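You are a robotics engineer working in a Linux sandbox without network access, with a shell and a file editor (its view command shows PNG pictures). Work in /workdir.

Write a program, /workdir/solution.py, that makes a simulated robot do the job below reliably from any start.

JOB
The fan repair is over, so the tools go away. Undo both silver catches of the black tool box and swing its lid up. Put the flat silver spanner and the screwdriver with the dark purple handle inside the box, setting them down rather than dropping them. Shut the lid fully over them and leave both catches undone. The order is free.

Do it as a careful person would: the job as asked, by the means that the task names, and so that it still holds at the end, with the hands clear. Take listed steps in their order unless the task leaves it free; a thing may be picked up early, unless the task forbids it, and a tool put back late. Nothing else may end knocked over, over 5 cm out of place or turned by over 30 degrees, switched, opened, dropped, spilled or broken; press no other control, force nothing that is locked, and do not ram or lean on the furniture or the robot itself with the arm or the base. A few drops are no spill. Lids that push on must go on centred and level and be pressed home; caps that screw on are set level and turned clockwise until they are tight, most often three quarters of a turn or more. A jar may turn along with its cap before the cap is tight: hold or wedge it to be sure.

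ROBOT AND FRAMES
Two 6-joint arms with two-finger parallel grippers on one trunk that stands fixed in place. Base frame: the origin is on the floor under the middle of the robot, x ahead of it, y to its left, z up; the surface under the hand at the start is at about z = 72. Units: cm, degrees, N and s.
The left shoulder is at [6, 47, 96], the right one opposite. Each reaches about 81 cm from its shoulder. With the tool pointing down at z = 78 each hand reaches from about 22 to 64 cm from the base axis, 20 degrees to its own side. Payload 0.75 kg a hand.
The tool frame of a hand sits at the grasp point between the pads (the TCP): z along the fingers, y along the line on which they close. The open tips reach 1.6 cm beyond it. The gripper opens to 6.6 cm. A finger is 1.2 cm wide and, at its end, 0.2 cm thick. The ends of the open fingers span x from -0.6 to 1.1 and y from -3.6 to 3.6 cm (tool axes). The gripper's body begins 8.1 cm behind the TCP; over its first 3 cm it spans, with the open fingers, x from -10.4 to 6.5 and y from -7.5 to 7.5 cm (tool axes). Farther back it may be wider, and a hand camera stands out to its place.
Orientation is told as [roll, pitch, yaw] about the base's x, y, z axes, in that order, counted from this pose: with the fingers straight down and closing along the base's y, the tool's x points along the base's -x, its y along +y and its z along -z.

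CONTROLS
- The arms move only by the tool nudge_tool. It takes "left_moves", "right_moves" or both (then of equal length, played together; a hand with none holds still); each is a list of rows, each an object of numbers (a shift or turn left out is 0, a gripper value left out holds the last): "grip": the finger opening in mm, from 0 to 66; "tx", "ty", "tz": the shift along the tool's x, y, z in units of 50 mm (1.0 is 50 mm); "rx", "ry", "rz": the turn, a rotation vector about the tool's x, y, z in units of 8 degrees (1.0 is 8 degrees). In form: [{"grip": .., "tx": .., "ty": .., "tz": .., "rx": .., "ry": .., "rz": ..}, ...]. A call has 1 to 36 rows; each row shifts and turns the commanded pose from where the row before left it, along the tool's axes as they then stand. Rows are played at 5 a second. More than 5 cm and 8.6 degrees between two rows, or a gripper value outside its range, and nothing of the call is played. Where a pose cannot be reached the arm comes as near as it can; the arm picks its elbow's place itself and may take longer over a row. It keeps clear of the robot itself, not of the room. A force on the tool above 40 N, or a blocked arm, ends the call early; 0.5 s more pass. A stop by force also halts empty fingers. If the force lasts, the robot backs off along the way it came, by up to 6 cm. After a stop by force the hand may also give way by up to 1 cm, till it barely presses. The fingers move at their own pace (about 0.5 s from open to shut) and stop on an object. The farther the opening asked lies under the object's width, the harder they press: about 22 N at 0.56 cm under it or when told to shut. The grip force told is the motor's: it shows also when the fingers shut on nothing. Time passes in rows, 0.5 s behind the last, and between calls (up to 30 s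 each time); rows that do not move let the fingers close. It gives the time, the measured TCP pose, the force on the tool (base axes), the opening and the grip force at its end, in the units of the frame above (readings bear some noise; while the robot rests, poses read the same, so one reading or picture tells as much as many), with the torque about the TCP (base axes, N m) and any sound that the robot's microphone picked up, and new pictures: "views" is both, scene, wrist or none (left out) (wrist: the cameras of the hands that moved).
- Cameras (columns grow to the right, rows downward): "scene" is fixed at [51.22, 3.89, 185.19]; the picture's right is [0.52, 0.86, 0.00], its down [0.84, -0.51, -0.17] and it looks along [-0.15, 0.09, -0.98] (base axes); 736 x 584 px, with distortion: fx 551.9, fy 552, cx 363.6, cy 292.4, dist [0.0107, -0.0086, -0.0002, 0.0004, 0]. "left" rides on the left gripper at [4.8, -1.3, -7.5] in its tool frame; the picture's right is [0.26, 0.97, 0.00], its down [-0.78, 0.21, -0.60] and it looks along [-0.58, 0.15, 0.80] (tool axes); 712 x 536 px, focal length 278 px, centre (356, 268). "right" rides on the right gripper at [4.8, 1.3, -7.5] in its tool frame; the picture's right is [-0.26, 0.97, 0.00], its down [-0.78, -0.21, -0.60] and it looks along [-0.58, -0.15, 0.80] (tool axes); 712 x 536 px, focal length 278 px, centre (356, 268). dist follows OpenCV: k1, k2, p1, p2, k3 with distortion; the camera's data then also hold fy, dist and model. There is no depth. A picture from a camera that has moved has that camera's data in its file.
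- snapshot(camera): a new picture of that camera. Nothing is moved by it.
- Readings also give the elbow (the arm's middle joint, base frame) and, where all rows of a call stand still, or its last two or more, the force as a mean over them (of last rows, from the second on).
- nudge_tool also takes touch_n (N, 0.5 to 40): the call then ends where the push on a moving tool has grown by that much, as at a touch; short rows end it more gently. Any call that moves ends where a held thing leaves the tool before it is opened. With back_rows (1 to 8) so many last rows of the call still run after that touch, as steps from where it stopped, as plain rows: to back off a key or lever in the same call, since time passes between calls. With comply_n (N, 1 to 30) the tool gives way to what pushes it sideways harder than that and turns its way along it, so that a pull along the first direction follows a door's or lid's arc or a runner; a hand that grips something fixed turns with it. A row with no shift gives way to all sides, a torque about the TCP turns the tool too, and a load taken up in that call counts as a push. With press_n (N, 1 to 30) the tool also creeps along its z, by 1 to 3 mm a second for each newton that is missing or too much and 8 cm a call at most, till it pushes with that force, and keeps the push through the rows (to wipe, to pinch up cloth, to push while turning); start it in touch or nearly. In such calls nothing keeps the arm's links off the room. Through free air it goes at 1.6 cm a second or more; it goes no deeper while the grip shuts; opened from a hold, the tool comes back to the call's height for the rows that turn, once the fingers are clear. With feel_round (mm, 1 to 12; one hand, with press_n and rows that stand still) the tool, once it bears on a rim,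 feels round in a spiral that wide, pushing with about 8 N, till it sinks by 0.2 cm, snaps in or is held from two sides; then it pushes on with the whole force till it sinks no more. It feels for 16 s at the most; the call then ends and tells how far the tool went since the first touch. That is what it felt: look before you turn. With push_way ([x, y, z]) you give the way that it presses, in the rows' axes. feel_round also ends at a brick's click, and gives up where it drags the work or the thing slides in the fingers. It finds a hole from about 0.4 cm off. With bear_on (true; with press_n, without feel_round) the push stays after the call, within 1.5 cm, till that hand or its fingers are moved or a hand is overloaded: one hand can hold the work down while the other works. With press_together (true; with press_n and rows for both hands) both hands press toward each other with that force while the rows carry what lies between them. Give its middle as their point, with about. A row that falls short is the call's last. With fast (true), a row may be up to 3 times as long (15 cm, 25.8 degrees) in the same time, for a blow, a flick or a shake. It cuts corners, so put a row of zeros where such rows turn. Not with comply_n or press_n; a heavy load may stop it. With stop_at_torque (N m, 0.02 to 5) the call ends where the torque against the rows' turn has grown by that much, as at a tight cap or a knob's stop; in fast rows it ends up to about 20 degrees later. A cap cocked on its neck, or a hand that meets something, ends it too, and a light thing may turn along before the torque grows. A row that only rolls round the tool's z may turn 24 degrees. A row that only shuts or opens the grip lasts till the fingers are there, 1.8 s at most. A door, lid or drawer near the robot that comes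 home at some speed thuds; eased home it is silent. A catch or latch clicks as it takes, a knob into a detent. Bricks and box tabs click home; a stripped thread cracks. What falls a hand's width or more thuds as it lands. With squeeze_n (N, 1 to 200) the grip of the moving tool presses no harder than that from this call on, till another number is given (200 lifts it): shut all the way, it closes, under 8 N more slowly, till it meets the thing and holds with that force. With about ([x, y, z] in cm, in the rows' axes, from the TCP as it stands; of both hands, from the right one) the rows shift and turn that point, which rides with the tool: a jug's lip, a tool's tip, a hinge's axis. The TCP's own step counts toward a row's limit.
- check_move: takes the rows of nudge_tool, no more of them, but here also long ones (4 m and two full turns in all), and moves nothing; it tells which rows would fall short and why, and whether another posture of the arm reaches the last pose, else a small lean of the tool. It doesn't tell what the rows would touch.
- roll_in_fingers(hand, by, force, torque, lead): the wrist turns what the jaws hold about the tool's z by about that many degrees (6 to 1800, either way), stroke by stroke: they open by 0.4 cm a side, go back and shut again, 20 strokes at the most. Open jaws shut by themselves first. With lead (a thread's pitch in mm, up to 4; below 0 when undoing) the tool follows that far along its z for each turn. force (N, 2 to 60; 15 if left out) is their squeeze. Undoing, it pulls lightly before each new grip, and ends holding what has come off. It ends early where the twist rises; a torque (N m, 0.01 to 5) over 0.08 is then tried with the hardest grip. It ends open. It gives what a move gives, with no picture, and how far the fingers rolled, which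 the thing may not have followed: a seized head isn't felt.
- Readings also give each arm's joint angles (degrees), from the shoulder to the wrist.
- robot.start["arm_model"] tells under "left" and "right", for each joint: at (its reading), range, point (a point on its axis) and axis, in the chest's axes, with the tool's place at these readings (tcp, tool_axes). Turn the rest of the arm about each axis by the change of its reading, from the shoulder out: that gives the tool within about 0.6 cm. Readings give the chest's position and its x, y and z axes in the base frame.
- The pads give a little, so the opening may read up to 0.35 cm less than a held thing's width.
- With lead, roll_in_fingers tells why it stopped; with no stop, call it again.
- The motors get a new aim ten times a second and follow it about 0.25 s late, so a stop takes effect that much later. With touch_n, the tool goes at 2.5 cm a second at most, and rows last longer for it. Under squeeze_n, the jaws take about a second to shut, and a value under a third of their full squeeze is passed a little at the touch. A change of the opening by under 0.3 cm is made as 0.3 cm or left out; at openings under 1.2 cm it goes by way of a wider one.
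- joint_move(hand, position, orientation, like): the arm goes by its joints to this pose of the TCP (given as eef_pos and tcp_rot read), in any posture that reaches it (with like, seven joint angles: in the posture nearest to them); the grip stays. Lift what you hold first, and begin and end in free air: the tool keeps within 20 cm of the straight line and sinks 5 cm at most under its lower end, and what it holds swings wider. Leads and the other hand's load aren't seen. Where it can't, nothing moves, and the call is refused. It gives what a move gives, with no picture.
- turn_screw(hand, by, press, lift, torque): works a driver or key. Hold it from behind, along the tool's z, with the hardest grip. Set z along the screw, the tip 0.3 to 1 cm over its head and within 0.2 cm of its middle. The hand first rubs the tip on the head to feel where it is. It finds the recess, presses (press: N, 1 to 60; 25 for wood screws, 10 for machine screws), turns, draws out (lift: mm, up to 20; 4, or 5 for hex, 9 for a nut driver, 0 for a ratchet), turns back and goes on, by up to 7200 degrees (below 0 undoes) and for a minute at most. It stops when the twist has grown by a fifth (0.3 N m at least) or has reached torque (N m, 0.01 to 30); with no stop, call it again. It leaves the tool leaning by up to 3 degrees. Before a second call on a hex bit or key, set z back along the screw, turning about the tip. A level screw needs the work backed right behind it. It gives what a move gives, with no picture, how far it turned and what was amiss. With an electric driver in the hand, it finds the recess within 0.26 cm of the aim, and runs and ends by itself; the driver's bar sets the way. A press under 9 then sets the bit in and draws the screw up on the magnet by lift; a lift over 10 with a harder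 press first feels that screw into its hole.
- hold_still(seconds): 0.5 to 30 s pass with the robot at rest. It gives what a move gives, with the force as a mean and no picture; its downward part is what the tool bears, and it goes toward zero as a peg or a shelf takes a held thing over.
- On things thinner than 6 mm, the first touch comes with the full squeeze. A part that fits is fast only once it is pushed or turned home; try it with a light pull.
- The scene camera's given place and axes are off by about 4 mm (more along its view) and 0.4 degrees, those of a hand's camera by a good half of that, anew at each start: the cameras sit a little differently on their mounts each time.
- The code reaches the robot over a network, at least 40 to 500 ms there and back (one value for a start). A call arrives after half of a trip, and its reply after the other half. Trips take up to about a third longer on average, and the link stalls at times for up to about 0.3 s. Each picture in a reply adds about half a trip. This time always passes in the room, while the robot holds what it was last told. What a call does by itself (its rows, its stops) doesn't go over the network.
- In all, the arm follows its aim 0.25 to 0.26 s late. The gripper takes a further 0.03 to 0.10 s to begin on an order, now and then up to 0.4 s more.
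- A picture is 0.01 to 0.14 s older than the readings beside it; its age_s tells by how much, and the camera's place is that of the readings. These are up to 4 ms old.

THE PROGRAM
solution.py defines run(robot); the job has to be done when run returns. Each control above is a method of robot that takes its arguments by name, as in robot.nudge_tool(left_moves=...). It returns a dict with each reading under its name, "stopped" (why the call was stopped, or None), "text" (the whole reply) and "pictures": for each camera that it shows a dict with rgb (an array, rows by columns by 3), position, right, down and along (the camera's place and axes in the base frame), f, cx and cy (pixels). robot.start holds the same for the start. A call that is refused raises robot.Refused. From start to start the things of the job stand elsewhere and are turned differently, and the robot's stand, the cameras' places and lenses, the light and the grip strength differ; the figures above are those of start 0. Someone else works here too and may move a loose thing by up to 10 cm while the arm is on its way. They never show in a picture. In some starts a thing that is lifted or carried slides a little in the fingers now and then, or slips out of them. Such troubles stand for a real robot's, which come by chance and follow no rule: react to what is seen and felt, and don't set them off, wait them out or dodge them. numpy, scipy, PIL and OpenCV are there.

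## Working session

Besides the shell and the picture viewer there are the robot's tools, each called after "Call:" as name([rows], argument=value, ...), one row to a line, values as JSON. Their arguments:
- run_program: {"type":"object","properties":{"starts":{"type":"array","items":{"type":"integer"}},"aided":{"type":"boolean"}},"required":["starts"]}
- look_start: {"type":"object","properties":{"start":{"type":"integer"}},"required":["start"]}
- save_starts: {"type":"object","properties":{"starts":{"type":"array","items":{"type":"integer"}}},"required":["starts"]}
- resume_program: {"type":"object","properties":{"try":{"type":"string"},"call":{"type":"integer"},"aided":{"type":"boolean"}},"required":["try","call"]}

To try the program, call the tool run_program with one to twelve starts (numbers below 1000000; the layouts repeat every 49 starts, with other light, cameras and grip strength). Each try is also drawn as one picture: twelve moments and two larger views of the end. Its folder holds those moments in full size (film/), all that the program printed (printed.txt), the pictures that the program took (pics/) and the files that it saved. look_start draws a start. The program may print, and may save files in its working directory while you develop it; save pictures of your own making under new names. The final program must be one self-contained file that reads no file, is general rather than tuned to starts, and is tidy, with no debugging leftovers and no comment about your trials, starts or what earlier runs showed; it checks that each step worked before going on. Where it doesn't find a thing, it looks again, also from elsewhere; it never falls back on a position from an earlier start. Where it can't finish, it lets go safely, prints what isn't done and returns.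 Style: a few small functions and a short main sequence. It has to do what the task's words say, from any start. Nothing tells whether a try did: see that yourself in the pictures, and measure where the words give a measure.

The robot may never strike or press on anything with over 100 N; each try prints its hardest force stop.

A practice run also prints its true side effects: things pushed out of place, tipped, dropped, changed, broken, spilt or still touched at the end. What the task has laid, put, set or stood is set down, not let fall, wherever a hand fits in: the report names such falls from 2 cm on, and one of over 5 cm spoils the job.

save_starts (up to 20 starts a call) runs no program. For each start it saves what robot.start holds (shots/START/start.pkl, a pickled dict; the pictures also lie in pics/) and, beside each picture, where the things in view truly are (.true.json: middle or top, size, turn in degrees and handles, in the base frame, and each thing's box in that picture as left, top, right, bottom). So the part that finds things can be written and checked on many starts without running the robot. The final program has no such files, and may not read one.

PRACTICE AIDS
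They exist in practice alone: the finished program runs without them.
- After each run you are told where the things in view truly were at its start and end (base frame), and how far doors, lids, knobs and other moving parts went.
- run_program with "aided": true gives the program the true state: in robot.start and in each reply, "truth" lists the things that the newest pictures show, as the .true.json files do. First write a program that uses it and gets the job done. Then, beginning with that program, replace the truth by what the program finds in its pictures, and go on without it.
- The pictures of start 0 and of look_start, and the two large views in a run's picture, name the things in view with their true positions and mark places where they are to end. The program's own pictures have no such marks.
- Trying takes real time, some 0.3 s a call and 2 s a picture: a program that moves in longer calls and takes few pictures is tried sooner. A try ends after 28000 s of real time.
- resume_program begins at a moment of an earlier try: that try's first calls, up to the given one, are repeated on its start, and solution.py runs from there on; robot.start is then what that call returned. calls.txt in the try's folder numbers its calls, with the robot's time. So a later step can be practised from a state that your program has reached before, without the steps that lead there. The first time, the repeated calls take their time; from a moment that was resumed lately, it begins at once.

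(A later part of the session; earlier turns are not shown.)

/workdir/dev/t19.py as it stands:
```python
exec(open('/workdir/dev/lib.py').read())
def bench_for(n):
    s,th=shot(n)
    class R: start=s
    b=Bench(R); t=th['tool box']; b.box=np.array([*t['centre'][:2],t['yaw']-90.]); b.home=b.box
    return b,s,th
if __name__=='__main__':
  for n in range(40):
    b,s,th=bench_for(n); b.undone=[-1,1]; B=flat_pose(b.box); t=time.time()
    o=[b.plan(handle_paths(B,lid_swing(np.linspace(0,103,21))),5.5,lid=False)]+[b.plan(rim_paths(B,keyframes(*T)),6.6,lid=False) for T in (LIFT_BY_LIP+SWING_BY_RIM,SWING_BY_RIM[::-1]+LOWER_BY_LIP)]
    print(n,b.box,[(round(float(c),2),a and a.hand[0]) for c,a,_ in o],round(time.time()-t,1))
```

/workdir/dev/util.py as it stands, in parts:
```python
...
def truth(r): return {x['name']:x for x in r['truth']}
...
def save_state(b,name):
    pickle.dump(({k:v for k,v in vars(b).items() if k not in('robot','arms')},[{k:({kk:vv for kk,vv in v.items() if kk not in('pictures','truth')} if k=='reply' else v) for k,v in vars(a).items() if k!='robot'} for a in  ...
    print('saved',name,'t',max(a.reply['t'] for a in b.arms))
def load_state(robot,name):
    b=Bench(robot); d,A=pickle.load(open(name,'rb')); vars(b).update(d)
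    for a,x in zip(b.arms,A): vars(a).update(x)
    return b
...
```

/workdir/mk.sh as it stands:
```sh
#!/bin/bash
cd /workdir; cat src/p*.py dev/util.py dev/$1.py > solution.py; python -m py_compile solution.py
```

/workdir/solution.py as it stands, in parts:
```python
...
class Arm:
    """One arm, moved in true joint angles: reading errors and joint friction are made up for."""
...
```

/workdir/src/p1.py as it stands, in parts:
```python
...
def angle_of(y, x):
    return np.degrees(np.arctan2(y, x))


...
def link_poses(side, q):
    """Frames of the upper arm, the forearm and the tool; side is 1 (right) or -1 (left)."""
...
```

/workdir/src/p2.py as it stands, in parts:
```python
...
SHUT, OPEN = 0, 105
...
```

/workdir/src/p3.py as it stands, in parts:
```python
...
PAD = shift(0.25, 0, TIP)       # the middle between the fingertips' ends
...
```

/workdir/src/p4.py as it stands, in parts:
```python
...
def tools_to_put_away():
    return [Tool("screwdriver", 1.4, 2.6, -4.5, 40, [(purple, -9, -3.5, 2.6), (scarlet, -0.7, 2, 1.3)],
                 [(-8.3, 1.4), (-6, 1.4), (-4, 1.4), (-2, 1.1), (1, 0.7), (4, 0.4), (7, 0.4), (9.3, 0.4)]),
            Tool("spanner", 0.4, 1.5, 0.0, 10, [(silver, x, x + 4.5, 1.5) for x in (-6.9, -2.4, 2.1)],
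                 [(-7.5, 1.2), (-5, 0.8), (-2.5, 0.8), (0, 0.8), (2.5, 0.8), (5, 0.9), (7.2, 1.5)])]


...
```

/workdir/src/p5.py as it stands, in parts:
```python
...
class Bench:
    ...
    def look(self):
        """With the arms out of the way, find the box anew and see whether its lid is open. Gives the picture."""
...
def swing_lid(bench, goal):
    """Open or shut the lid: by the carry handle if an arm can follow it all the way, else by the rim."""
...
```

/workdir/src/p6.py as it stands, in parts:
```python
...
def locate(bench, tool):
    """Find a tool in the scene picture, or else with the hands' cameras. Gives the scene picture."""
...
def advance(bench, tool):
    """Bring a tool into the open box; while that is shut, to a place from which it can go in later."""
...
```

```bash
cd /workdir && cat src/p5.py src/p6.py
```

```text
# ---------------------------------------------------------------- the job

PARKED = np.array([-15, -20, 91, 0, 109, -15.0])


class Bench:
    """The robot and what it knows of the box."""

    def __init__(self, robot):
        self.robot, self.arms = robot, [Arm(robot, "left"), Arm(robot, "right")]
        self.scene_pose = None
        self.box, self.home, self.lid, self.undone = None, None, SHUT, []
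        self.lain = []      # spots where tools were seen on the table

    def blocks(self, clutter=3.5, with_lid=True, box=None):
        blocks = ROBOT + WALLS + table_top(clutter)
        if self.box is None:
            return blocks + table_top(22)
        return blocks + box_blocks(flat_pose(self.box if box is None else box), self.lid if with_lid else None, self.undone)

    def plan(self, paths, gap, box=None, lid=True):
        """The best of these paths (tool poses, costs) at the box; the fingertips are free to touch."""
        return best_path(self.arms, *paths, hand_shape(gap, 2), self.blocks(with_lid=lid, box=box))

    def park(self):
        for arm in self.arms:
            if abs(arm.joints - PARKED).max() > 10:
                travel(arm, PARKED, self.blocks())

    def scene(self):
        view = View(self.robot.snapshot(camera="scene")["pictures"]["scene"])
        view.pose = view.told if self.scene_pose is None else self.scene_pose
        return view

    def look(self):
        """With the arms out of the way, find the box anew and see whether its lid is open. Gives the picture."""
        self.park()
        for _ in range(3):
            view = self.scene()
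            fits = {lid: find_box(view, lid, self.box, 12, 36) for lid in (SHUT, OPEN)}
            lid = max(fits, key=lambda state: fits[state][1])
            if fits[lid][1] > 0.35:
                self.box, self.lid = fits[lid][0], lid
                return view
        raise Unfinished("the tool box is lost from sight")

    def box_stayed(self, within):
        return corner_shift(find_box(self.scene(), self.lid, self.box, 12, 30)[0], self.box) < within

    def approach(self, planner, grip):
        """Bring an arm to the start of the planner's path; plan anew if the box has been moved meanwhile."""
        trusted = False
        for _ in range(4):
            _, arm, path = planner()
            if arm is None:
                raise Unfinished("the tool box is out of reach")
            travel(arm, path[0], self.blocks(), grip)
            if trusted or self.box_stayed(1.2):
                arm.settle(path[0], 0.3)
                return arm, path
            before = self.box
            self.look()
            trusted = corner_shift(before, self.box) < 0.5
        raise Unfinished("the tool box does not stay in its place")


def corner_shift(first, second):
    corners = [(10, 20, 0), (-10, -20, 0), (10, -20, 0)]
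    return np.linalg.norm(place(flat_pose(first), corners) - place(flat_pose(second), corners), axis=1).max()


def survey(bench):
    """Find the box, tell its front from its back, and calibrate arms and cameras on it."""
    for _ in range(3):
        bench.park()
        bench.box, share = find_box(bench.scene(), SHUT, (50, -5, 180), 30, 90)
        if share < 0.3:
            continue
        views = []
        for arm in bench.arms:
            for q in lookouts(arm, bench.box, bench.blocks(20)):
                travel(arm, q, bench.blocks(12), 6.6, views="wrist")
                views.append(View(arm.reply["pictures"][arm.hand], arm))
            travel(arm, PARKED, bench.blocks(12))
        if not bench.box_stayed(0.5):
            continue
        scene = bench.scene()
        box, miss = calibrate(bench.arms, views, scene, bench.box)
        if miss < 1.5:
            box[2] -= 180 * (catch_shine(views, box) < 0.25)
            bench.box, bench.home, bench.scene_pose = box, box, scene.pose
            return
    raise Unfinished("the tool box was not found")


def slide_box(bench, goal):
    arm, path = bench.approach(lambda: bench.plan(fork_paths(bench.box, goal), 6.6), 6.6)
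    arm.follow(path[1:], pace=0.8, free=False)
    bench.look()


def catch_plan(bench, side, box):
    return bench.plan(catch_paths(flat_pose(box), side), 0, box)


def reachable_place(bench, side):
    """A place for the box, not far from its own, where this catch is well within reach."""
    moves = np.transpose(grid([0, -2, -4, -6], [0], np.arange(-30, 31, 5)))
    for move in sorted(moves, key=lambda step: abs(step) @ (4, 0, 1)):
        if catch_plan(bench, side, bench.home + move)[1]:
            return bench.home + move + (-0.7, 0, 4 * np.sign(move[2]))
    raise Unfinished("a catch is out of reach")


def undo_catch(bench, side):
    for _ in range(6):
        if not catch_plan(bench, side, bench.box)[1]:
            slide_box(bench, reachable_place(bench, side))
            continue
        arm, path = bench.approach(lambda: catch_plan(bench, side, bench.box), 0)
        arm.follow(path[:2], pace=1)
        arm.settle(path[1])
        arm.heard = ""
        if not arm.follow(path[2:], pace=0.6, free=False):
            arm.follow(path[-3:], pace=1, free=False)
        bench.undone += [side] * ("click" in arm.heard)
        bench.look()
        if side in bench.undone:
            return
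    raise Unfinished("a catch did not come undone")


def return_box(bench):
    for _ in range(3):
        if np.linalg.norm((bench.box - bench.home) / (2.5, 2.5, 10)) > 1:
            slide_box(bench, bench.home)


def swing_by_handle(bench, planner):
    arm, path = bench.approach(planner, 5.5)
    arm.follow(path[1:2], pace=1)
    arm.settle(path[1], 0.2)
    arm.follow(path[1:2], 0, free=False)
    held = 1.4 < arm.gap < 3.2 and arm.follow(path[2:-1], pace=1, free=False)
    arm.follow([arm.joints], 5.5, free=False)
    arm.follow([path[-1 if held else 0]], pace=1)


def swing_by_rim(bench, table):
    keys = keyframes(*table)
    arm, path = bench.approach(lambda: bench.plan(rim_paths(flat_pose(bench.box), keys), 6.6, lid=False), keys[5, 0])
    arm.follow(path[1:], keys[5, 1:], pace=0.8, free=False)


def swing_lid(bench, goal):
    """Open or shut the lid: by the carry handle if an arm can follow it all the way, else by the rim."""
    motions = lid_swing(np.linspace(0, 103, 21))[::1 if goal == OPEN else -1]

    def handle_plan():
        return bench.plan(handle_paths(flat_pose(bench.box), motions), 5.5, lid=False)

    for _ in range(3):
        if handle_plan()[1]:
            swing_by_handle(bench, handle_plan)
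        else:
            swing_by_rim(bench, LIFT_BY_LIP + SWING_BY_RIM if goal == OPEN else SWING_BY_RIM[::-1] + LOWER_BY_LIP)
        bench.lid = goal
        bench.look()
        if bench.lid == goal:
            return
    raise Unfinished("the lid did not follow")


def peer(bench, arm, tool, near, pose):
    """Look for a tool round a place with the hand's camera, from as close to a joint pose as may be."""
    q = viewpoints(arm, (*near[:2], TABLE), bench.blocks(), 1, 25, 23, 32)
    if len(q):
        travel(arm, q[np.linalg.norm(q - pose, axis=1).argmin()], bench.blocks(), 6.6, views="wrist")
        spot, score = find_tool(View(arm.reply["pictures"][arm.hand], arm), tool, near, 22)
        if score > SEEN:
            tool.spot = spot
            return True
    return False


def locate(bench, tool):
    """Find a tool in the scene picture, or else with the hands' cameras. Gives the scene picture."""
    view = bench.look()
    spot, score = find_tool(view, tool)
    if score > SEEN:
        tool.spot = spot
        return view
    places = [bench.box, *itertools.product((28, 42, 56), range(-30, 56, 14))]
    for near in places if tool.spot is None else [tool.spot] + places:
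        if any(peer(bench, arm, tool, near, arm.joints) for arm in bench.arms[::1 if near[1] > 0 else -1]):
            return bench.look()
    raise Unfinished(f"the {tool.name} was not found")


def lies_inside(bench, tool):
    ends = place(inverse(flat_pose(bench.box)) @ flat_pose(tool.spot), tool.shape[:, :3])
    return (abs(ends[:, :2]) < (10.2, 19.7)).all()


def table_surface(bench, view):
    """The part of the table that is sure to be there: between the box and the places where tools have lain."""
    stretch = [(-4, 0, 0), (4, 0, 0)]
    known = [place(flat_pose(bench.home), np.transpose(grid([-9, 9], [-19, 19], [0])))]
    known += [place(flat_pose(spot), stretch) for spot in bench.lain]
    rests = flat_pose(grid(np.arange(22, 60, 2), np.arange(-40, 56, 2), np.arange(0, 360, 20))) @ shift(z=TABLE)
    within = Delaunay(np.vstack(known)[:, :2]).find_simplex(place(rests, stretch)[..., :2]) >= 0
    return Surface(view, shift(40, 8, TABLE), rests[within.all(1)])


def box_surface(bench, view, tool):
    """The floor of the box; what lies on it shows only while the lid is open."""
    frame = flat_pose(bench.box) @ shift(z=FLOOR)
    floor = Surface(view, frame, frame @ flat_pose(grid(np.arange(-6, 6.1), np.arange(-12, 12.1, 1.5), np.arange(0, 360, 15))))
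    if bench.lid == SHUT:
        floor.room[:] = 10
    return floor


def next_carry(bench, tool, view):
    """The first of the easiest series of carries into the box: (arm, hold, roll, next resting pose, roll there).

    A tool is set aside on the table first where that brings it into the other arm's reach, or out of the way of the
    lid or a catch. Gives nothing if the next carry has to wait for the lid to be open."""
    arms, box, here = bench.arms, flat_pose(bench.box), flat_pose(tool.spot)[None] @ shift(z=TABLE)
    now, later = bench.blocks(-5), ROBOT + WALLS + box_blocks(box, OPEN, (-1, 1))
    floor = box_surface(bench, view, tool)
    put = Handling(arms, tool, floor.free_rests(tool, later, 300), np.arange(-30, 31, 10), later, floor)
    into_box = put.costs.min(-1, keepdims=True)
    take = Handling(arms, tool, here, tool.rolls, later)
    costs = take.costs + put.costs
    direct = costs.min()
    if direct > 2 * SET_ASIDE_COST:
        table = table_surface(bench, view)
        rests = table.free_rests(tool, now + later + [block(box, (-11, -21, 0), (11, 21, 90))], 400)
        aside, again = (Handling(arms, tool, rests, [-10, 0, 10], blocks, table) for blocks in (now, later))
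        onward = SET_ASIDE_COST + (again.costs + into_box).min((0, 1))
        twice = SET_ASIDE_COST + (aside.costs + (aside.costs + onward).min(-1, keepdims=True)).min((0, 1))
        first = Handling(arms, tool, here, tool.rolls, now)
        detours = first.costs + aside.costs + np.minimum(onward, twice)
        if detours.min() < direct:
            take, put, costs = first, aside, detours
    if costs.min() == np.inf:
        raise Unfinished(f"the {tool.name} is out of reach")
    if costs.min() == direct and bench.lid == SHUT:
        return None
    best = hand, hold, rest = np.unravel_index(costs.argmin(), costs.shape)
    return arms[hand], HOLDS[hold], take.rolls[hand, hold, 0], put.rests[rest], put.rolls[best]


def come_down(arm, path):
    arm.follow(path[1:-1], pace=1.5)
    arm.settle(path[-2], 0.15)
    arm.follow(path[-1:], pace=0.5, free=False)


def carry(bench, tool, arm, hold, roll, rest, rest_roll):
    """Take a tool up where the hand's camera sees it and set it down at rest. Tells whether it is seen there."""
    def path_to(pose, at_roll):
        return joints_for(arm.side, hand_paths(tool, pose, hold, at_roll))

    planned = flat_pose(tool.spot) @ shift(z=TABLE)
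    if not peer(bench, arm, tool, tool.spot, path_to(planned, roll)[0]):
        return False
    seen = flat_pose(tool.spot) @ shift(z=TABLE)
    down = path_to(seen, roll)
    if step_size(inverse(planned) @ seen) > 2.5 or np.isnan(down).any():
        return False
    travel(arm, down[0], bench.blocks(), tool.opening)
    come_down(arm, down)
    arm.follow(down[-1:], 0, free=False)
    if not tool.held_by(arm):
        arm.follow(down[-1:], tool.opening, free=False)
    arm.follow(down[::-1], pace=1.2)
    if not tool.held_by(arm):
        return False
    down = path_to(rest, rest_roll)
    travel(arm, down[0], bench.blocks(), load=[held_shape(tool, hold)])
    if not tool.held_by(arm):
        return False
    come_down(arm, down)
    arm.follow([arm.joints], tool.opening, pace=0.3, free=False)
    arm.follow(down[-2::-1], pace=1.2)
    tool.spot = np.r_[rest[:2, 3], angle_of(rest[1, 0], rest[0, 0])]
    return peer(bench, arm, tool, tool.spot, arm.joints)


def advance(bench, tool):
    """Bring a tool into the open box; while that is shut, to a place from which it can go in later."""
    for _ in range(8):
        view = locate(bench, tool)
        if lies_inside(bench, tool):
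            return
        bench.lain.append(tool.spot)
        step = next_carry(bench, tool, view)
        if step is None or carry(bench, tool, *step) and lies_inside(bench, tool):
            return
    raise Unfinished(f"the {tool.name} could not be carried")
```

```bash
cd /workdir && cat dev/t23.py dev/util.py dev/e14.py dev/lib.py tab.py; python tab.py; ls runs
```

```text
exec(open('/workdir/dev/t21.py').read().split("s=st(")[0])
s=st('runs/017_start0/s3.pkl'); v0=sview('runs/017_start0/pics/072_scene.png',s); box0=s['box']
def contents(B): return [block(B,(-7.6,4.3,72),(-3.6,11.5,79))],[block(B,(1.7,-1,72),(7.4,16.3,73.7)),block(B,(-4.8,-15.8,72),(4.8,-6.2,74.8))]
def spot_of(th,tool):
    t=th['spanner' if tool.name=='spanner' else 'cross-head screwdriver']; return np.array([*t['centre'][:2],t['yaw']])
_bs=box_surface
def box_surface(b,view,tool):
    v=copy.copy(v0); v.pose=flat_pose(b.box)@inverse(flat_pose(box0))@v0.pose
    return _bs(b,v,tool)
for n in map(int,sys.argv[1:]):
    b,s,th=bench_for(n); B=flat_pose(b.box); view=View(s['pictures']['scene']); tools=tools_to_put_away(); t=time.time()
    for tool in tools: tool.spot=spot_of(th,tool); b.lain.append(tool.spot)
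    o=[]
    for b.undone,b.lid in (([],SHUT),([-1,1],OPEN)):
      for tool in tools:
        for _ in range(4):
            try: step=next_carry(b,tool,view)
            except Unfinished as e: o.append(f'\n   {e} lid {b.lid}'); break
            if step is None: break
            arm,hold,roll,rest,rr=step; tool.spot=np.r_[rest[:2,3],angle_of(rest[1,0],rest[0,0])]
            d=f'\n   lid {b.lid} {tool.name[:4]} {arm.hand[0]} {hold} {roll} -> {rr} '
            if lies_inside(b,tool):
                P=inverse(B)@rest; H=hand_paths(tool,rest,hold,rr); sh=np.vstack([hand_shape(tool.opening),held_shape(tool,hold)])
                o.append(d+f"BOX {P[:2,3]} {round(angle_of(P[1,0],P[0,0]))} {np.array([(distance(x,place(H,sh[:,:3]))-sh[:,3]).min() for x in contents(B)])}"); break
            o.append(d+str(tool.spot))
    print(n,'%.0fs'%(time.time()-t),*o,flush=True)

import pickle
np.set_printoptions(precision=2, suppress=True, linewidth=190)
def truth(r): return {x['name']:x for x in r['truth']}
def true_box(th):
    l,r,p=[np.array(th[k]['pivot']) for k in ('left tool box catch','right tool box catch','tool box lid')]
    c=((l+r)/2+p)/2; a=(l-r)[:2]; n=((l+r)/2-p)[:2]
    return np.array([c[0],c[1],np.degrees(np.angle(complex(*n)+complex(*a)*1j))])
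def save_state(b,name):
    pickle.dump(({k:v for k,v in vars(b).items() if k not in('robot','arms')},[{k:({kk:vv for kk,vv in v.items() if kk not in('pictures','truth')} if k=='reply' else v) for k,v in vars(a).items() if k!='robot'} for a in b.arms]),open(name+'.pkl','wb'))
    print('saved',name,'t',max(a.reply['t'] for a in b.arms))
def load_state(robot,name):
    b=Bench(robot); d,A=pickle.load(open(name,'rb')); vars(b).update(d)
    for a,x in zip(b.arms,A): vars(a).update(x)
    return b
def state(r):
    if 'truth' not in r: return ''
    th=truth(r); return ' '.join([f"{k[:5] if 'catch' in k else 'lid'} {v['now']}" for k,v in th.items() if 'now' in v]+[f"{k[-5:]} {v['centre']} {v['yaw']} t{v['tilt']}" for k,v in th.items() if k in('tool box','spanner','cross-head screwdriver')])
def show(b,arm,tag,goal=None):
    B=inverse(flat_pose(b.box)); r=arm.reply
    tip=(B@arm.tool@PAD)[:3,3]; e='' if goal is None else tip-(B@link_poses(arm.side,goal)[2]@PAD)[:3,3]
    print(tag,arm.hand[0],'t',r['t'],'tip',tip,'err',e,'F',B[:3,:3]@r[arm.hand+'_force'],'gap',arm.gap,state(r),arm.heard,r['stopped'] or '')
def short(r):
    if 'truth' not in r: return ''
    th=truth(r); o=[f"{k[:1] if 'catch' in k else 'lid'} {v['now']}" for k,v in th.items() if 'now' in v and 'tool box' in k]
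    return ' '.join(o+[f"{k[-3:]} {v['centre']} {v['yaw']} t{v['tilt']}" for k,v in th.items() if k in('tool box',)])
def trace():
    import sys
    play=Arm.play; look=Bench.look; plan=Bench.plan
    def p(self,points,free,**o):
        h=len(self.heard); ok=play(self,points,free,**o); r=self.reply
        if not free or not ok or len(self.heard)>h:
            e=(self.tool@PAD)[:3,3]-(link_poses(self.side,points[-1,:6])[2]@PAD)[:3,3]
            print(' ',sys._getframe(2).f_code.co_name,self.hand[0],r['t'],'n',len(points)-1,'err',e,'gap',self.gap,short(r),self.heard[h:],'' if ok else 'NOT OK %s'%r['stopped'])
        return ok
    def l(self):
        v=look(self); print('look',self.box,self.lid,[round(float(find_box(v,s,self.box,3,6)[1]),2) for s in(SHUT,OPEN)]); return v
    Arm.play=p; Bench.look=l
def run(robot):
    trace(); b=Bench(robot); survey(b); print('survey',b.box,true_box(truth(robot.start))); save_state(b,'s1')
    for side in sorted((-1,1),key=lambda side:catch_plan(b,side,b.box)[0]): undo_catch(b,side)
    return_box(b); save_state(b,'s2')
    swing_lid(b,OPEN); save_state(b,'s3')
    r=robot.snapshot(camera='scene'); B=inverse(flat_pose(true_box(truth(r))))
    for k,v in truth(r).items():
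        p=place(B,[v['centre']])[0] if 'centre' in v else [99,99]
        if abs(p[0])<10 and abs(p[1])<20 and 'box' not in k: print('INSIDE',k,p,v['yaw']-truth(r)['tool box']['yaw'],v['size'])
    swing_lid(b,SHUT)
import sys,time,json,glob,os
sys.path.insert(0,'/workdir')
exec(''.join(open(f).read() for f in sorted(glob.glob('/workdir/src/p*.py')))+open('/workdir/dev/util.py').read())
from mont import mont
def load(run):
    b,log=pickle.load(open(run+'/log.pkl','rb'))
    class R: start={'left_joint angles':[0]*7,'right_joint angles':[0]*7}
    arms={h:Arm(R,h) for h in('left','right')}; V=[]
    for l in log:
        a=arms.get(l['h'])
        if l.get('close'): continue
        if a: a.reply={a.hand+'_joint angles':np.insert(l['q'],2,0)}
        V.append(View(l['pic'],a))
    return b,list(arms.values()),V
def shot(n):
    s=pickle.load(open(f'/workdir/shots/{n}/start.pkl','rb')); th={t['name']:t for t in json.load(open(f'/workdir/shots/{n}/pics/000_scene.true.json'))['things']}
    return s,th
def dots(v,P,col,im=None,r=12):
    im=(255*(v.rgb[...,::-1]/255)**.7).astype(np.uint8) if im is None else im
    for p in P:
        if abs(p).max()<2000: cv2.circle(im,tuple(np.round(p*16).astype(int).tolist()),r,col,-1,cv2.LINE_AA,4)
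    return im
def tri(P,i,a,j,b):
    a=turned(P[i],a); b=turned(P[j],b); d=P[j,:3,3]-P[i,:3,3]
    n=np.cross(a,b); t=(np.cross(d,b)*n).sum(1)/(n*n).sum(1); return P[i,:3,3]+a*t[:,None],np.linalg.norm(n,axis=1)
def pic(f):
    d=json.load(open(f[:-4]+'.json')); d['rgb']=cv2.imread(f)[...,::-1].copy(); return d
def st(f): return pickle.load(open(f,'rb'))[0]
def sview(f,s):
    v=View(pic(f)); v.pose=s['scene_pose']; return v
import json,pickle,sys,os
for s in range(49):
    if not os.path.exists(f'shots/{s}'): continue
    th={}
    for c in ['left','right','scene']:
        for t in json.load(open(f'shots/{s}/pics/000_{c}.true.json'))['things']: th[t['name']]=t
    d=pickle.load(open(f'shots/{s}/start.pkl','rb'))
    b=th['tool box'];sp=th.get('spanner');sd=th.get('cross-head screwdriver')
    f=lambda t: (t['centre'],t['yaw'],t['size']) if t else None
    print(s,'box',f(b),'sp',f(sp),'sd',f(sd), [k for k in th if k not in ['tool box','spanner','cross-head screwdriver','left tool box catch','right tool box catch','tool box lid']])
    print('    ', th['left tool box catch']['pivot'],th['right tool box catch']['pivot'],th['tool box lid']['pivot'],'L',d['left_eef_pos'],'R',d['right_eef_pos'],'cam',d['pictures']['scene']['position'], d['chest position'])
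0 box ([45.9, -10.0, 78.1], -90.0, [40.0, 21.0, 12.3]) sp ([35.7, 32.0, 72.4], -126.0, [17.4, 3.0, 0.9]) sd ([27.9, -8.3, 73.5], -88.0, [19.2, 2.6, 3.0]) []
     [35.2, 1.2, 82.3] [35.2, -21.2, 82.3] [56.6, -10.0, 84.4] L [30.06, 46.96, 115.83] R [25.33, -14.15, 115.68] cam [ 51.22   3.89 185.19] [0.01, 0.02, 95.99]
1 box ([45.9, -6.2, 78.1], -96.0, [40.0, 21.0, 12.3]) sp ([33.3, 44.8, 72.4], 156.0, [17.4, 3.0, 0.9]) sd ([31.8, 26.3, 73.5], 113.0, [19.2, 2.6, 3.0]) []
     [36.4, 6.0, 82.3] [34.1, -16.2, 82.3] [56.5, -7.3, 84.4] L [25.91, 13.21, 115.68] R [26.62, -11.5, 115.71] cam [ 49.46  25.36 184.3 ] [0.0, -0.0, 96.01]
2 box ([45.9, -5.0, 78.1], -90.0, [40.0, 21.0, 12.3]) sp ([29.5, 29.8, 72.4], 149.0, [17.4, 3.0, 0.9]) sd ([31.7, 2.9, 73.5], -89.0, [19.2, 2.6, 3.0]) []
     [35.2, 6.2, 82.3] [35.2, -16.2, 82.3] [56.6, -5.0, 84.4] L [26.38, 12.08, 115.69] R [30.8, -17.53, 115.74] cam [ 15.51  -3.3  178.41] [0.0, 0.0, 95.99]
3 box ([45.6, -7.4, 78.1], -92.0, [40.0, 21.0, 12.3]) sp ([30.4, 31.4, 72.4], -147.0, [17.4, 3.0, 0.9]) sd ([25.9, 4.2, 73.5], 72.0, [19.2, 2.6, 3.0]) []
     [35.2, 4.1, 82.3] [34.6, -18.3, 82.3] [56.3, -7.7, 84.4] L [26.87, 10.98, 115.64] R [25.61, -13.62, 115.72] cam [ -3.01   9.   178.67] [-0.01, -0.01, 96.0]
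4 box ([50.9, -5.0, 78.1], -90.0, [40.0, 21.0, 12.3]) sp ([39.8, 20.7, 72.4], -7.0, [17.4, 3.0, 0.9]) sd ([33.6, -0.7, 73.5], -71.0, [19.2, 2.6, 3.0]) []
     [40.2, 6.2, 82.3] [40.2, -16.2, 82.3] [61.6, -5.0, 84.4] L [27.74, 8.51, 115.66] R [25.64, -13.49, 115.71] cam [4.4360e+01 1.5000e-01 1.7696e+02] [0.0, -0.01, 96.02]
5 box ([50.5, -9.1, 78.1], -86.0, [40.0, 21.0, 12.3]) sp ([38.6, 30.8, 72.4], -32.0, [17.4, 3.0, 0.9]) sd ([30.0, 9.3, 73.5], -103.0, [19.2, 2.6, 3.0]) []
     [39.1, 1.3, 82.3] [40.6, -21.0, 82.3] [61.2, -8.4, 84.4] L [30.08, 47.05, 115.77] R [26.28, -12.24, 115.75] cam [ 22.37  21.34 222.32] [0.0, -0.01, 96.0]
6 box ([46.7, -7.8, 78.1], 94.0, [40.0, 21.0, 12.3]) sp ([28.7, 28.6, 72.4], 39.0, [17.4, 3.0, 0.9]) sd ([25.4, 2.3, 73.5], -85.0, [19.2, 2.6, 3.0]) []
     [58.2, -18.2, 82.3] [56.5, 4.2, 82.3] [36.0, -8.6, 84.4] L [26.4, 12.14, 115.76] R [30.61, -17.74, 115.79] cam [ 40.57   7.47 182.52] [0.0, 0.01, 96.02]
7 box ([45.6, -16.8, 78.1], -87.0, [40.0, 21.0, 12.3]) sp ([33.5, 31.8, 72.4], 29.0, [17.4, 3.0, 0.9]) sd ([28.0, 11.4, 73.5], -163.0, [19.2, 2.6, 3.0]) []
     [34.4, -6.1, 82.3] [35.4, -28.5, 82.3] [56.3, -16.3, 84.4] L [30.0, 47.04, 115.79] R [29.04, -20.35, 115.77] cam [ 14.68  22.58 186.09] [-0.01, 0.0, 96.0]
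8 box ([52.1, -2.8, 78.1], -81.0, [40.0, 21.0, 12.3]) sp ([36.1, 35.6, 72.4], 152.0, [17.4, 3.0, 0.9]) sd ([31.1, 17.3, 73.5], 100.0, [19.2, 2.6, 3.0]) []
     [39.8, 6.5, 82.3] [43.3, -15.6, 82.3] [62.7, -1.1, 84.4] L [27.52, 9.2, 115.65] R [27.8, -8.44, 115.66] cam [ 55.41 -16.23 179.33] [-0.0, 0.01, 96.0]
9 box ([50.9, -5.0, 78.1], -90.0, [40.0, 21.0, 12.3]) sp ([37.3, 29.7, 72.4], 128.0, [17.4, 3.0, 0.9]) sd ([32.0, 1.0, 73.5], -120.0, [19.2, 2.6, 3.0]) []
     [40.2, 6.2, 82.3] [40.2, -16.2, 82.3] [61.6, -5.0, 84.4] L [27.62, 9.02, 115.62] R [30.9, -17.43, 115.76] cam [  4.78  -8.43 174.83] [0.02, 0.01, 95.99]
10 box ([51.2, -13.4, 78.1], -93.0, [40.0, 21.0, 12.3]) sp ([32.4, 26.3, 72.4], -5.0, [17.4, 3.0, 0.9]) sd ([30.8, -8.3, 73.5], -118.0, [19.2, 2.6, 3.0]) []
     [41.1, -1.7, 82.3] [39.9, -24.0, 82.3] [61.9, -13.9, 84.4] L [30.02, 47.03, 115.8] R [30.32, -18.37, 115.75] cam [ 61.36  20.78 184.84] [0.02, 0.01, 96.01]
11 box ([50.9, -5.0, 78.1], -90.0, [40.0, 21.0, 12.3]) sp ([24.9, 20.3, 72.4], -91.0, [17.4, 3.0, 0.9]) sd ([30.0, -2.7, 73.5], -138.0, [19.2, 2.6, 3.0]) []
     [40.2, 6.2, 82.3] [40.2, -16.2, 82.3] [61.6, -5.0, 84.4] L [27.19, 10.26, 115.73] R [30.18, -18.54, 115.76] cam [ 50.84 -13.28 176.07] [-0.01, -0.0, 96.01]
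12 box ([45.6, -5.2, 78.1], 96.0, [40.0, 21.0, 12.3]) sp ([25.7, 26.4, 72.4], -95.0, [17.4, 3.0, 0.9]) sd ([27.4, 3.9, 73.5], 107.0, [19.2, 2.6, 3.0]) []
     [57.4, -15.3, 82.3] [55.1, 7.0, 82.3] [35.0, -6.3, 84.4] L [27.69, 8.8, 115.63] R [25.0, -65.99, 114.79] cam [ 42.63 -20.07 195.37] [-0.02, -0.0, 96.0]
13 box ([50.9, -5.0, 78.1], -90.0, [40.0, 21.0, 12.3]) sp ([37.6, 35.2, 72.4], -24.0, [17.4, 3.0, 0.9]) sd ([32.1, 12.5, 73.5], -114.0, [19.2, 2.6, 3.0]) []
     [40.2, 6.2, 82.3] [40.2, -16.2, 82.3] [61.6, -5.0, 84.4] L [25.99, 12.89, 115.71] R [26.88, -10.87, 115.67] cam [ 41.98 -14.73 179.71] [0.0, 0.01, 95.97]
14 box ([47.4, -4.6, 78.1], -91.0, [40.0, 21.0, 12.3]) sp ([32.4, 37.3, 72.4], -89.0, [17.4, 3.0, 0.9]) sd ([32.8, -0.7, 73.5], -94.0, [19.2, 2.6, 3.0]) []
     [37.0, 6.9, 82.3] [36.4, -15.5, 82.3] [58.1, -4.9, 84.4] L [27.68, 8.92, 115.64] R [25.8, -13.21, 115.72] cam [ 47.94  38.06 178.87] [0.0, 0.01, 96.0]
15 box ([48.1, -10.3, 78.1], -91.0, [40.0, 21.0, 12.3]) sp ([30.7, 24.9, 72.4], 130.0, [17.4, 3.0, 0.9]) sd ([28.1, -15.6, 73.5], -119.0, [19.2, 2.6, 3.0]) []
     [37.5, 1.0, 82.3] [37.3, -21.4, 82.3] [58.8, -10.4, 84.4] L [30.04, 46.97, 115.81] R [25.5, -13.77, 115.75] cam [ 46.32   9.48 186.85] [-0.0, -0.01, 96.01]
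16 box ([47.5, -2.0, 78.1], 101.0, [40.0, 21.0, 12.3]) sp ([28.7, 36.6, 72.4], -128.0, [17.4, 3.0, 0.9]) sd ([28.1, 12.4, 73.5], 84.0, [19.2, 2.6, 3.0]) []
     [60.1, -11.0, 82.3] [55.9, 11.0, 82.3] [37.0, -4.0, 84.4] L [26.68, 11.46, 115.74] R [26.22, -12.37, 115.7] cam [ 37.28  40.17 179.91] [-0.01, -0.01, 96.0]
17 box ([55.9, -5.0, 78.1], -90.0, [40.0, 21.0, 12.3]) sp ([38.2, 25.3, 72.4], -43.0, [17.4, 3.0, 0.9]) sd ([39.0, -6.5, 73.5], -113.0, [19.2, 2.6, 3.0]) []
     [45.2, 6.2, 82.3] [45.2, -16.2, 82.3] [66.6, -5.0, 84.4] L [27.16, 10.37, 115.63] R [26.51, -11.56, 115.67] cam [ 57.56  11.18 177.45] [0.02, -0.01, 95.99]
18 box ([50.9, -5.0, 78.1], -90.0, [40.0, 21.0, 12.3]) sp ([31.6, 30.7, 72.4], 151.0, [17.4, 3.0, 0.9]) sd ([30.1, 5.5, 73.5], 37.0, [19.2, 2.6, 3.0]) []
     [40.2, 6.2, 82.3] [40.2, -16.2, 82.3] [61.6, -5.0, 84.4] L [27.22, 10.06, 115.62] R [27.28, -9.97, 115.7] cam [ 50.38 -16.7  215.42] [0.0, -0.01, 96.01]
19 box ([50.9, 0.0, 78.1], -90.0, [40.0, 21.0, 12.3]) sp ([42.2, 35.3, 72.4], 97.0, [17.4, 3.0, 0.9]) sd ([33.8, 6.3, 73.5], -71.0, [19.2, 2.6, 3.0]) []
     [40.2, 11.2, 82.3] [40.2, -11.2, 82.3] [61.6, 0.0, 84.4] L [26.03, 12.89, 115.67] R [28.04, -7.41, 115.52] cam [ 42.51  -7.65 180.39] [0.01, 0.0, 95.99]
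20 box ([42.6, -26.5, 78.1], 36.0, [40.0, 21.0, 12.3]) sp ([63.1, 18.9, 72.4], -83.0, [17.4, 3.0, 0.9]) sd ([30.4, -5.6, 73.5], -146.0, [19.2, 2.6, 3.0]) []
     [39.7, -41.7, 82.3] [57.9, -28.6, 82.3] [36.3, -17.8, 84.4] L [30.04, 47.0, 115.77] R [34.87, -46.63, 115.83] cam [ 59.88 -19.13 188.  ] [-0.0, 0.01, 96.0]
21 box ([55.9, 0.0, 78.1], -90.0, [40.0, 21.0, 12.3]) sp ([38.6, 36.3, 72.4], -8.0, [17.4, 3.0, 0.9]) sd ([29.3, 17.4, 73.5], -92.0, [19.2, 2.6, 3.0]) []
     [45.2, 11.2, 82.3] [45.2, -11.2, 82.3] [66.6, 0.0, 84.4] L [30.41, 18.23, 115.74] R [27.8, -8.44, 115.67] cam [ 62.82  -4.54 214.85] [0.02, -0.0, 96.01]
22 box ([51.3, -6.1, 78.1], -90.0, [40.0, 21.0, 12.3]) sp ([43.1, 27.4, 72.4], -132.0, [17.4, 3.0, 0.9]) sd ([28.6, -3.5, 73.5], 117.0, [19.2, 2.6, 3.0]) []
     [40.5, 5.0, 82.3] [40.7, -17.4, 82.3] [62.0, -6.0, 84.4] L [30.05, 47.01, 115.79] R [29.69, -19.39, 115.72] cam [  1.05  18.8  180.69] [0.0, -0.02, 96.01]
23 box ([53.8, -11.7, 78.1], -84.0, [40.0, 21.0, 12.3]) sp ([48.3, 21.0, 72.4], 146.0, [17.4, 3.0, 0.9]) sd ([30.5, -16.3, 73.5], -104.0, [19.2, 2.6, 3.0]) []
     [41.9, -1.8, 82.3] [44.4, -24.1, 82.3] [64.4, -10.5, 84.4] L [30.03, 47.04, 115.8] R [29.84, -19.12, 115.74] cam [  9.32   9.98 186.55] [0.01, -0.01, 96.0]
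24 box ([44.7, -4.5, 78.1], 90.0, [40.0, 21.0, 12.3]) sp ([36.5, 30.4, 72.4], -79.0, [17.4, 3.0, 0.9]) sd ([21.6, -7.4, 73.5], -93.0, [19.2, 2.6, 3.0]) []
     [55.4, -15.7, 82.3] [55.4, 6.7, 82.3] [34.0, -4.5, 84.4] L [27.73, 8.75, 115.72] R [30.5, -18.06, 115.73] cam [ 46.27  15.41 180.62] [0.01, 0.01, 96.0]
25 box ([56.1, -7.6, 78.1], -91.0, [40.0, 21.0, 12.3]) sp ([41.8, 22.0, 72.4], 94.0, [17.4, 3.0, 0.9]) sd ([31.5, 7.5, 73.5], 108.0, [19.2, 2.6, 3.0]) []
     [45.6, 3.8, 82.3] [45.2, -18.6, 82.3] [66.8, -7.8, 84.4] L [27.02, 10.73, 115.64] R [30.45, -18.13, 115.76] cam [ 51.63 -11.03 180.55] [-0.0, 0.0, 96.0]
26 box ([48.6, -19.1, 78.1], 86.0, [40.0, 21.0, 12.3]) sp ([41.3, 23.0, 72.4], -147.0, [17.4, 3.0, 0.9]) sd ([26.7, -14.8, 73.5], 67.0, [19.2, 2.6, 3.0]) []
     [58.5, -31.0, 82.3] [60.1, -8.7, 82.3] [37.9, -18.4, 84.4] L [30.04, 47.02, 115.78] R [27.25, -22.65, 115.8] cam [ 53.91  15.67 189.36] [-0.0, -0.0, 95.99]
27 box ([47.1, -9.5, 78.1], -93.0, [40.0, 21.0, 12.3]) sp ([36.4, 22.5, 72.4], 0.0, [17.4, 3.0, 0.9]) sd ([25.4, -2.1, 73.5], -97.0, [19.2, 2.6, 3.0]) []
     [37.0, 2.3, 82.3] [35.8, -20.1, 82.3] [57.8, -10.1, 84.4] L [30.03, 47.05, 115.74] R [31.0, -17.3, 115.75] cam [  4.77  21.26 220.81] [0.0, -0.0, 95.99]
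28 box ([50.9, 0.0, 78.1], -90.0, [40.0, 21.0, 12.3]) sp ([38.3, 32.8, 72.4], -18.0, [17.4, 3.0, 0.9]) sd ([28.6, 16.5, 73.5], -42.0, [19.2, 2.6, 3.0]) []
     [40.2, 11.2, 82.3] [40.2, -11.2, 82.3] [61.6, 0.0, 84.4] L [29.65, 19.51, 115.75] R [27.96, -7.89, 115.67] cam [ 42.49 -24.33 212.82] [0.0, -0.01, 95.99]
29 box ([46.9, 4.3, 78.1], 81.0, [40.0, 21.0, 12.3]) sp ([43.5, 42.4, 72.4], 103.0, [17.4, 3.0, 0.9]) sd ([25.0, 17.6, 73.5], 86.0, [19.2, 2.6, 3.0]) []
     [55.7, -8.4, 82.3] [59.2, 13.7, 82.3] [36.3, 5.9, 84.4] L [30.05, 18.84, 115.82] R [30.1, -46.98, 115.82] cam [ 72.12  -0.29 185.76] [-0.01, 0.01, 96.01]
30 box ([55.9, 0.0, 78.1], -90.0, [40.0, 21.0, 12.3]) sp ([46.7, 40.9, 72.4], 104.0, [17.4, 3.0, 0.9]) sd ([36.0, 6.3, 73.5], 72.0, [19.2, 2.6, 3.0]) []
     [45.2, 11.2, 82.3] [45.2, -11.2, 82.3] [66.6, 0.0, 84.4] L [26.57, 11.76, 115.65] R [27.36, -9.55, 115.67] cam [ 38.25  -3.39 219.6 ] [0.0, -0.02, 96.0]
31 box ([48.0, -1.9, 78.1], -101.0, [40.0, 21.0, 12.3]) sp ([33.2, 43.0, 72.4], -170.0, [17.4, 3.0, 0.9]) sd ([27.3, 25.0, 73.5], 74.0, [19.2, 2.6, 3.0]) []
     [39.7, 11.2, 82.3] [35.3, -10.8, 82.3] [58.5, -4.0, 84.4] L [30.59, 17.98, 115.69] R [27.73, -8.63, 115.68] cam [ -1.41  22.98 180.21] [-0.01, 0.0, 95.99]
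32 box ([48.8, 1.8, 78.1], -78.0, [40.0, 21.0, 12.3]) sp ([35.0, 55.1, 72.4], -113.0, [17.4, 3.0, 0.9]) sd ([26.5, 27.9, 73.5], 68.0, [19.2, 2.6, 3.0]) []
     [36.0, 10.5, 82.3] [40.7, -11.4, 82.3] [59.3, 4.0, 84.4] L [29.05, 20.24, 115.7] R [30.02, -47.03, 115.83] cam [  6.13  -3.43 195.47] [0.0, -0.02, 95.99]
33 box ([51.9, -11.3, 78.1], -83.0, [40.0, 21.0, 12.3]) sp ([50.8, 26.7, 72.4], -98.0, [17.4, 3.0, 0.9]) sd ([35.0, -3.9, 73.5], -90.0, [19.2, 2.6, 3.0]) []
     [40.0, -1.4, 82.3] [42.6, -23.7, 82.3] [62.5, -10.1, 84.4] L [30.01, 46.97, 115.82] R [30.67, -17.84, 115.77] cam [ 55.73  15.8  186.95] [-0.01, -0.02, 95.98]
34 box ([45.9, -2.0, 78.1], -93.0, [40.0, 21.0, 12.3]) sp ([28.0, 30.0, 72.4], 134.0, [17.4, 3.0, 0.9]) sd ([30.0, 11.1, 73.5], -90.0, [19.2, 2.6, 3.0]) []
     [35.9, 9.8, 82.3] [34.6, -12.6, 82.3] [56.6, -2.6, 84.4] L [30.04, 18.86, 115.68] R [27.27, -9.9, 115.65] cam [ 29.55 -15.76 177.76] [0.0, -0.01, 95.99]
35 box ([51.9, -14.4, 78.1], -91.0, [40.0, 21.0, 12.3]) sp ([33.4, 27.1, 72.4], 45.0, [17.4, 3.0, 0.9]) sd ([36.9, -8.1, 73.5], -89.0, [19.2, 2.6, 3.0]) []
     [41.3, -3.1, 82.3] [41.1, -25.5, 82.3] [62.6, -14.5, 84.4] L [30.04, 46.95, 115.81] R [31.04, -28.07, 115.8] cam [ 44.36 -11.91 186.85] [0.0, -0.01, 95.99]
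36 box ([55.9, 0.0, 78.1], -90.0, [40.0, 21.0, 12.3]) sp ([33.5, 25.2, 72.4], 89.0, [17.4, 3.0, 0.9]) sd ([34.1, 3.9, 73.5], 75.0, [19.2, 2.6, 3.0]) []
     [45.2, 11.2, 82.3] [45.2, -11.2, 82.3] [66.6, 0.0, 84.4] L [26.93, 10.92, 115.67] R [26.92, -10.87, 115.66] cam [ 40.67  30.97 177.42] [-0.01, -0.0, 96.01]
37 box ([50.9, -5.0, 78.1], -90.0, [40.0, 21.0, 12.3]) sp ([28.4, 38.1, 72.4], -92.0, [17.4, 3.0, 0.9]) sd ([32.3, -2.4, 73.5], -73.0, [19.2, 2.6, 3.0]) []
     [40.2, 6.2, 82.3] [40.2, -16.2, 82.3] [61.6, -5.0, 84.4] L [27.16, 10.31, 115.63] R [30.82, -17.59, 115.72] cam [ 40.12   9.62 186.12] [-0.0, -0.03, 96.0]
38 box ([46.5, -1.0, 78.1], -92.0, [40.0, 21.0, 12.3]) sp ([42.0, 26.6, 72.4], -2.0, [17.4, 3.0, 0.9]) sd ([27.1, -2.8, 73.5], -108.0, [19.2, 2.6, 3.0]) []
     [36.1, 10.5, 82.3] [35.5, -11.9, 82.3] [57.2, -1.3, 84.4] L [25.4, 14.1, 118.29] R [27.68, -8.75, 115.66] cam [ 30.82  11.69 178.09] [0.0, -0.01, 96.0]
39 box ([55.9, 0.0, 78.1], -90.0, [40.0, 21.0, 12.3]) sp ([37.2, 40.0, 72.4], 92.0, [17.4, 3.0, 0.9]) sd ([36.2, 12.4, 73.5], 102.0, [19.2, 2.6, 3.0]) []
     [45.2, 11.2, 82.3] [45.2, -11.2, 82.3] [66.6, 0.0, 84.4] L [25.68, 13.6, 115.73] R [27.32, -9.9, 115.62] cam [ 65.96  -5.99 178.28] [0.01, -0.01, 96.01]
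002_start1
004_start0
005_start4
006_start4
007_start4
008_start4
009_start4
010_start13
010_start4
011_start0
011_start13
011_start21
011_start4
012_start26
012_start4
013_start20
013_start21
013_start26
013_start7
014_start4
015_start4
016_start4
017_start0
017_start21
017_start26
017_start6
018_start0
019_start0
020_start0
021_start0
022_start0
023_start0
```

View /workdir/start0/pics/000_scene.png

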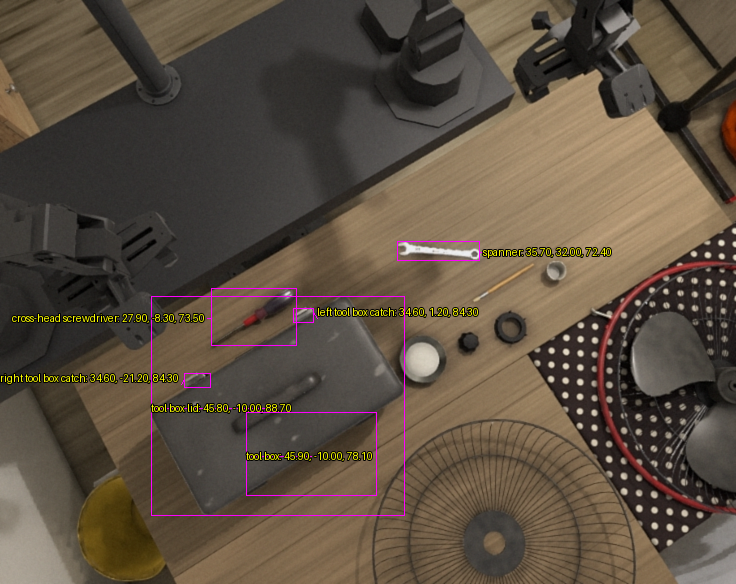

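```bash
cd /workdir && ls src/p*.py && cat dev/t21.py | head -30 && cat > dev/e17.py <<'EOF'
def tools_state(r):
    if 'truth' not in r: return ''
    return ' '.join(f"{k[-5:]} {v['centre']} {v['yaw']} t{v['tilt']}" for k,v in truth(r).items() if k in('spanner','cross-head screwdriver'))
def trace2():
    import sys
    global find_tool, next_carry
    play=Arm.play; ft=find_tool; nc=next_carry
    def p(self,points,free,**o):
        ok=play(self,points,free,**o); r=self.reply; who=sys._getframe(2).f_code.co_name
        if who in('carry','come_down','set_down','take_up') or not ok:
            e=(self.tool@PAD)[:3,3]-(link_poses(self.side,points[-1,:6])[2]@PAD)[:3,3]
            print(' ',who,self.hand[0],r['t'],'n',len(points)-1,'tip',(self.tool@PAD)[:3,3],'err',e,'gap',self.gap,'F',r[self.hand+'_force'],tools_state(r),'' if ok else 'NOT OK %s'%r['stopped'])
        return ok
    def f(view,tool,*a):
        s=ft(view,tool,*a); print('find',tool.name,view.arm and view.arm.hand,s[0],round(float(s[1]),2)); return s
    def n(b,tool,view):
        s=nc(b,tool,view)
        print('next',tool.name,s and (s[0].hand,s[1],s[2],s[3][:3,3],round(float(angle_of(s[3][1,0],s[3][0,0]))),s[4])); return s
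    Arm.play=p; find_tool=f; next_carry=n
def run(robot):
    trace2(); b=load_state(robot,'/workdir/runs/017_start0/s3.pkl'); tools=tools_to_put_away()
    for tool in tools: locate(b,tool); b.lain.append(tool.spot)
    for tool in tools: advance(b,tool)
    b.look(); save_state(b,'s4')
    swing_lid(b,SHUT)
EOF
./mk.sh e17
```

```text
src/p1.py
src/p2.py
src/p3.py
src/p4.py
src/p45.py
src/p5.py
src/p6.py
exec(open('/workdir/dev/t19.py').read().split("if __name__")[0])
import copy
s=st('runs/017_start0/s3.pkl'); v=sview('runs/017_start0/pics/072_scene.png',s)
S0=Surface(v,flat_pose(s['box'])@shift(z=72.4),np.arange(-7,7.1),np.arange(-12,12.1,1.5))
def floor(b):
    S=copy.copy(S0); S.frame=flat_pose(b.box)@shift(z=72.4); S.spots=S.frame@inverse(S0.frame)@S0.spots; return S
def contents(B): return [block(B,(-7.6,4.3,72),(-3.6,11.5,79))],[block(B,(1.7,-1,72),(7.4,16.3,73.7)),block(B,(-4.8,-15.8,72),(4.8,-6.2,74.8))]
def spot_of(th,tool):
    t=th['spanner' if tool.name=='spanner' else 'cross-head screwdriver']; return np.array([*t['centre'][:2],t['yaw']])
if __name__=='__main__':
  for n in map(int,sys.argv[1:]):
    b,s,th=bench_for(n); b.undone=[-1,1]; b.lid=OPEN; B=flat_pose(b.box); S=floor(b); blocks=b.blocks(-5)
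    for tool in tools_to_put_away():
        t=time.time(); rest=flat_pose(spot_of(th,tool))@shift(z=TABLE)
        take=handling_costs(b.arms,tool,rest[None],ROLLS if tool.name!='spanner' else [0],blocks)
        spots,c=free_spots(S,tool,blocks); put=handling_costs(b.arms,tool,spots,ROLLS,blocks,S)+c[:,None]
        tot=take.min((2,3))+put.min((2,3)); a,h=np.unravel_index(tot.argmin(),tot.shape); k,r=np.unravel_index(put[a,h].argmin(),put[a,h].shape)
        P=inverse(B)@spots[k]; H=hand_paths(tool,spots[k],HOLDS[h],ROLLS[r]); sh=np.vstack([hand_shape(tool.width+1.2),held_shape(tool,HOLDS[h])])
        cl=[(distance(x,place(H,sh[:,:3]))-sh[:,3]).min() for x in contents(B)]
        print(n,tool.name[:4],'take',take.min((1,2,3)),'put',put.min((1,2,3)),'tot %.1f'%tot.min(),'lr'[a],HOLDS[h],ROLLS[r],'at',P[:2,3],round(angle_of(P[1,0],P[0,0])),'crowd %.1f/%.1f'%(c[k],c.max()),np.array(cl),'%.1fs'%(time.time()-t))
```

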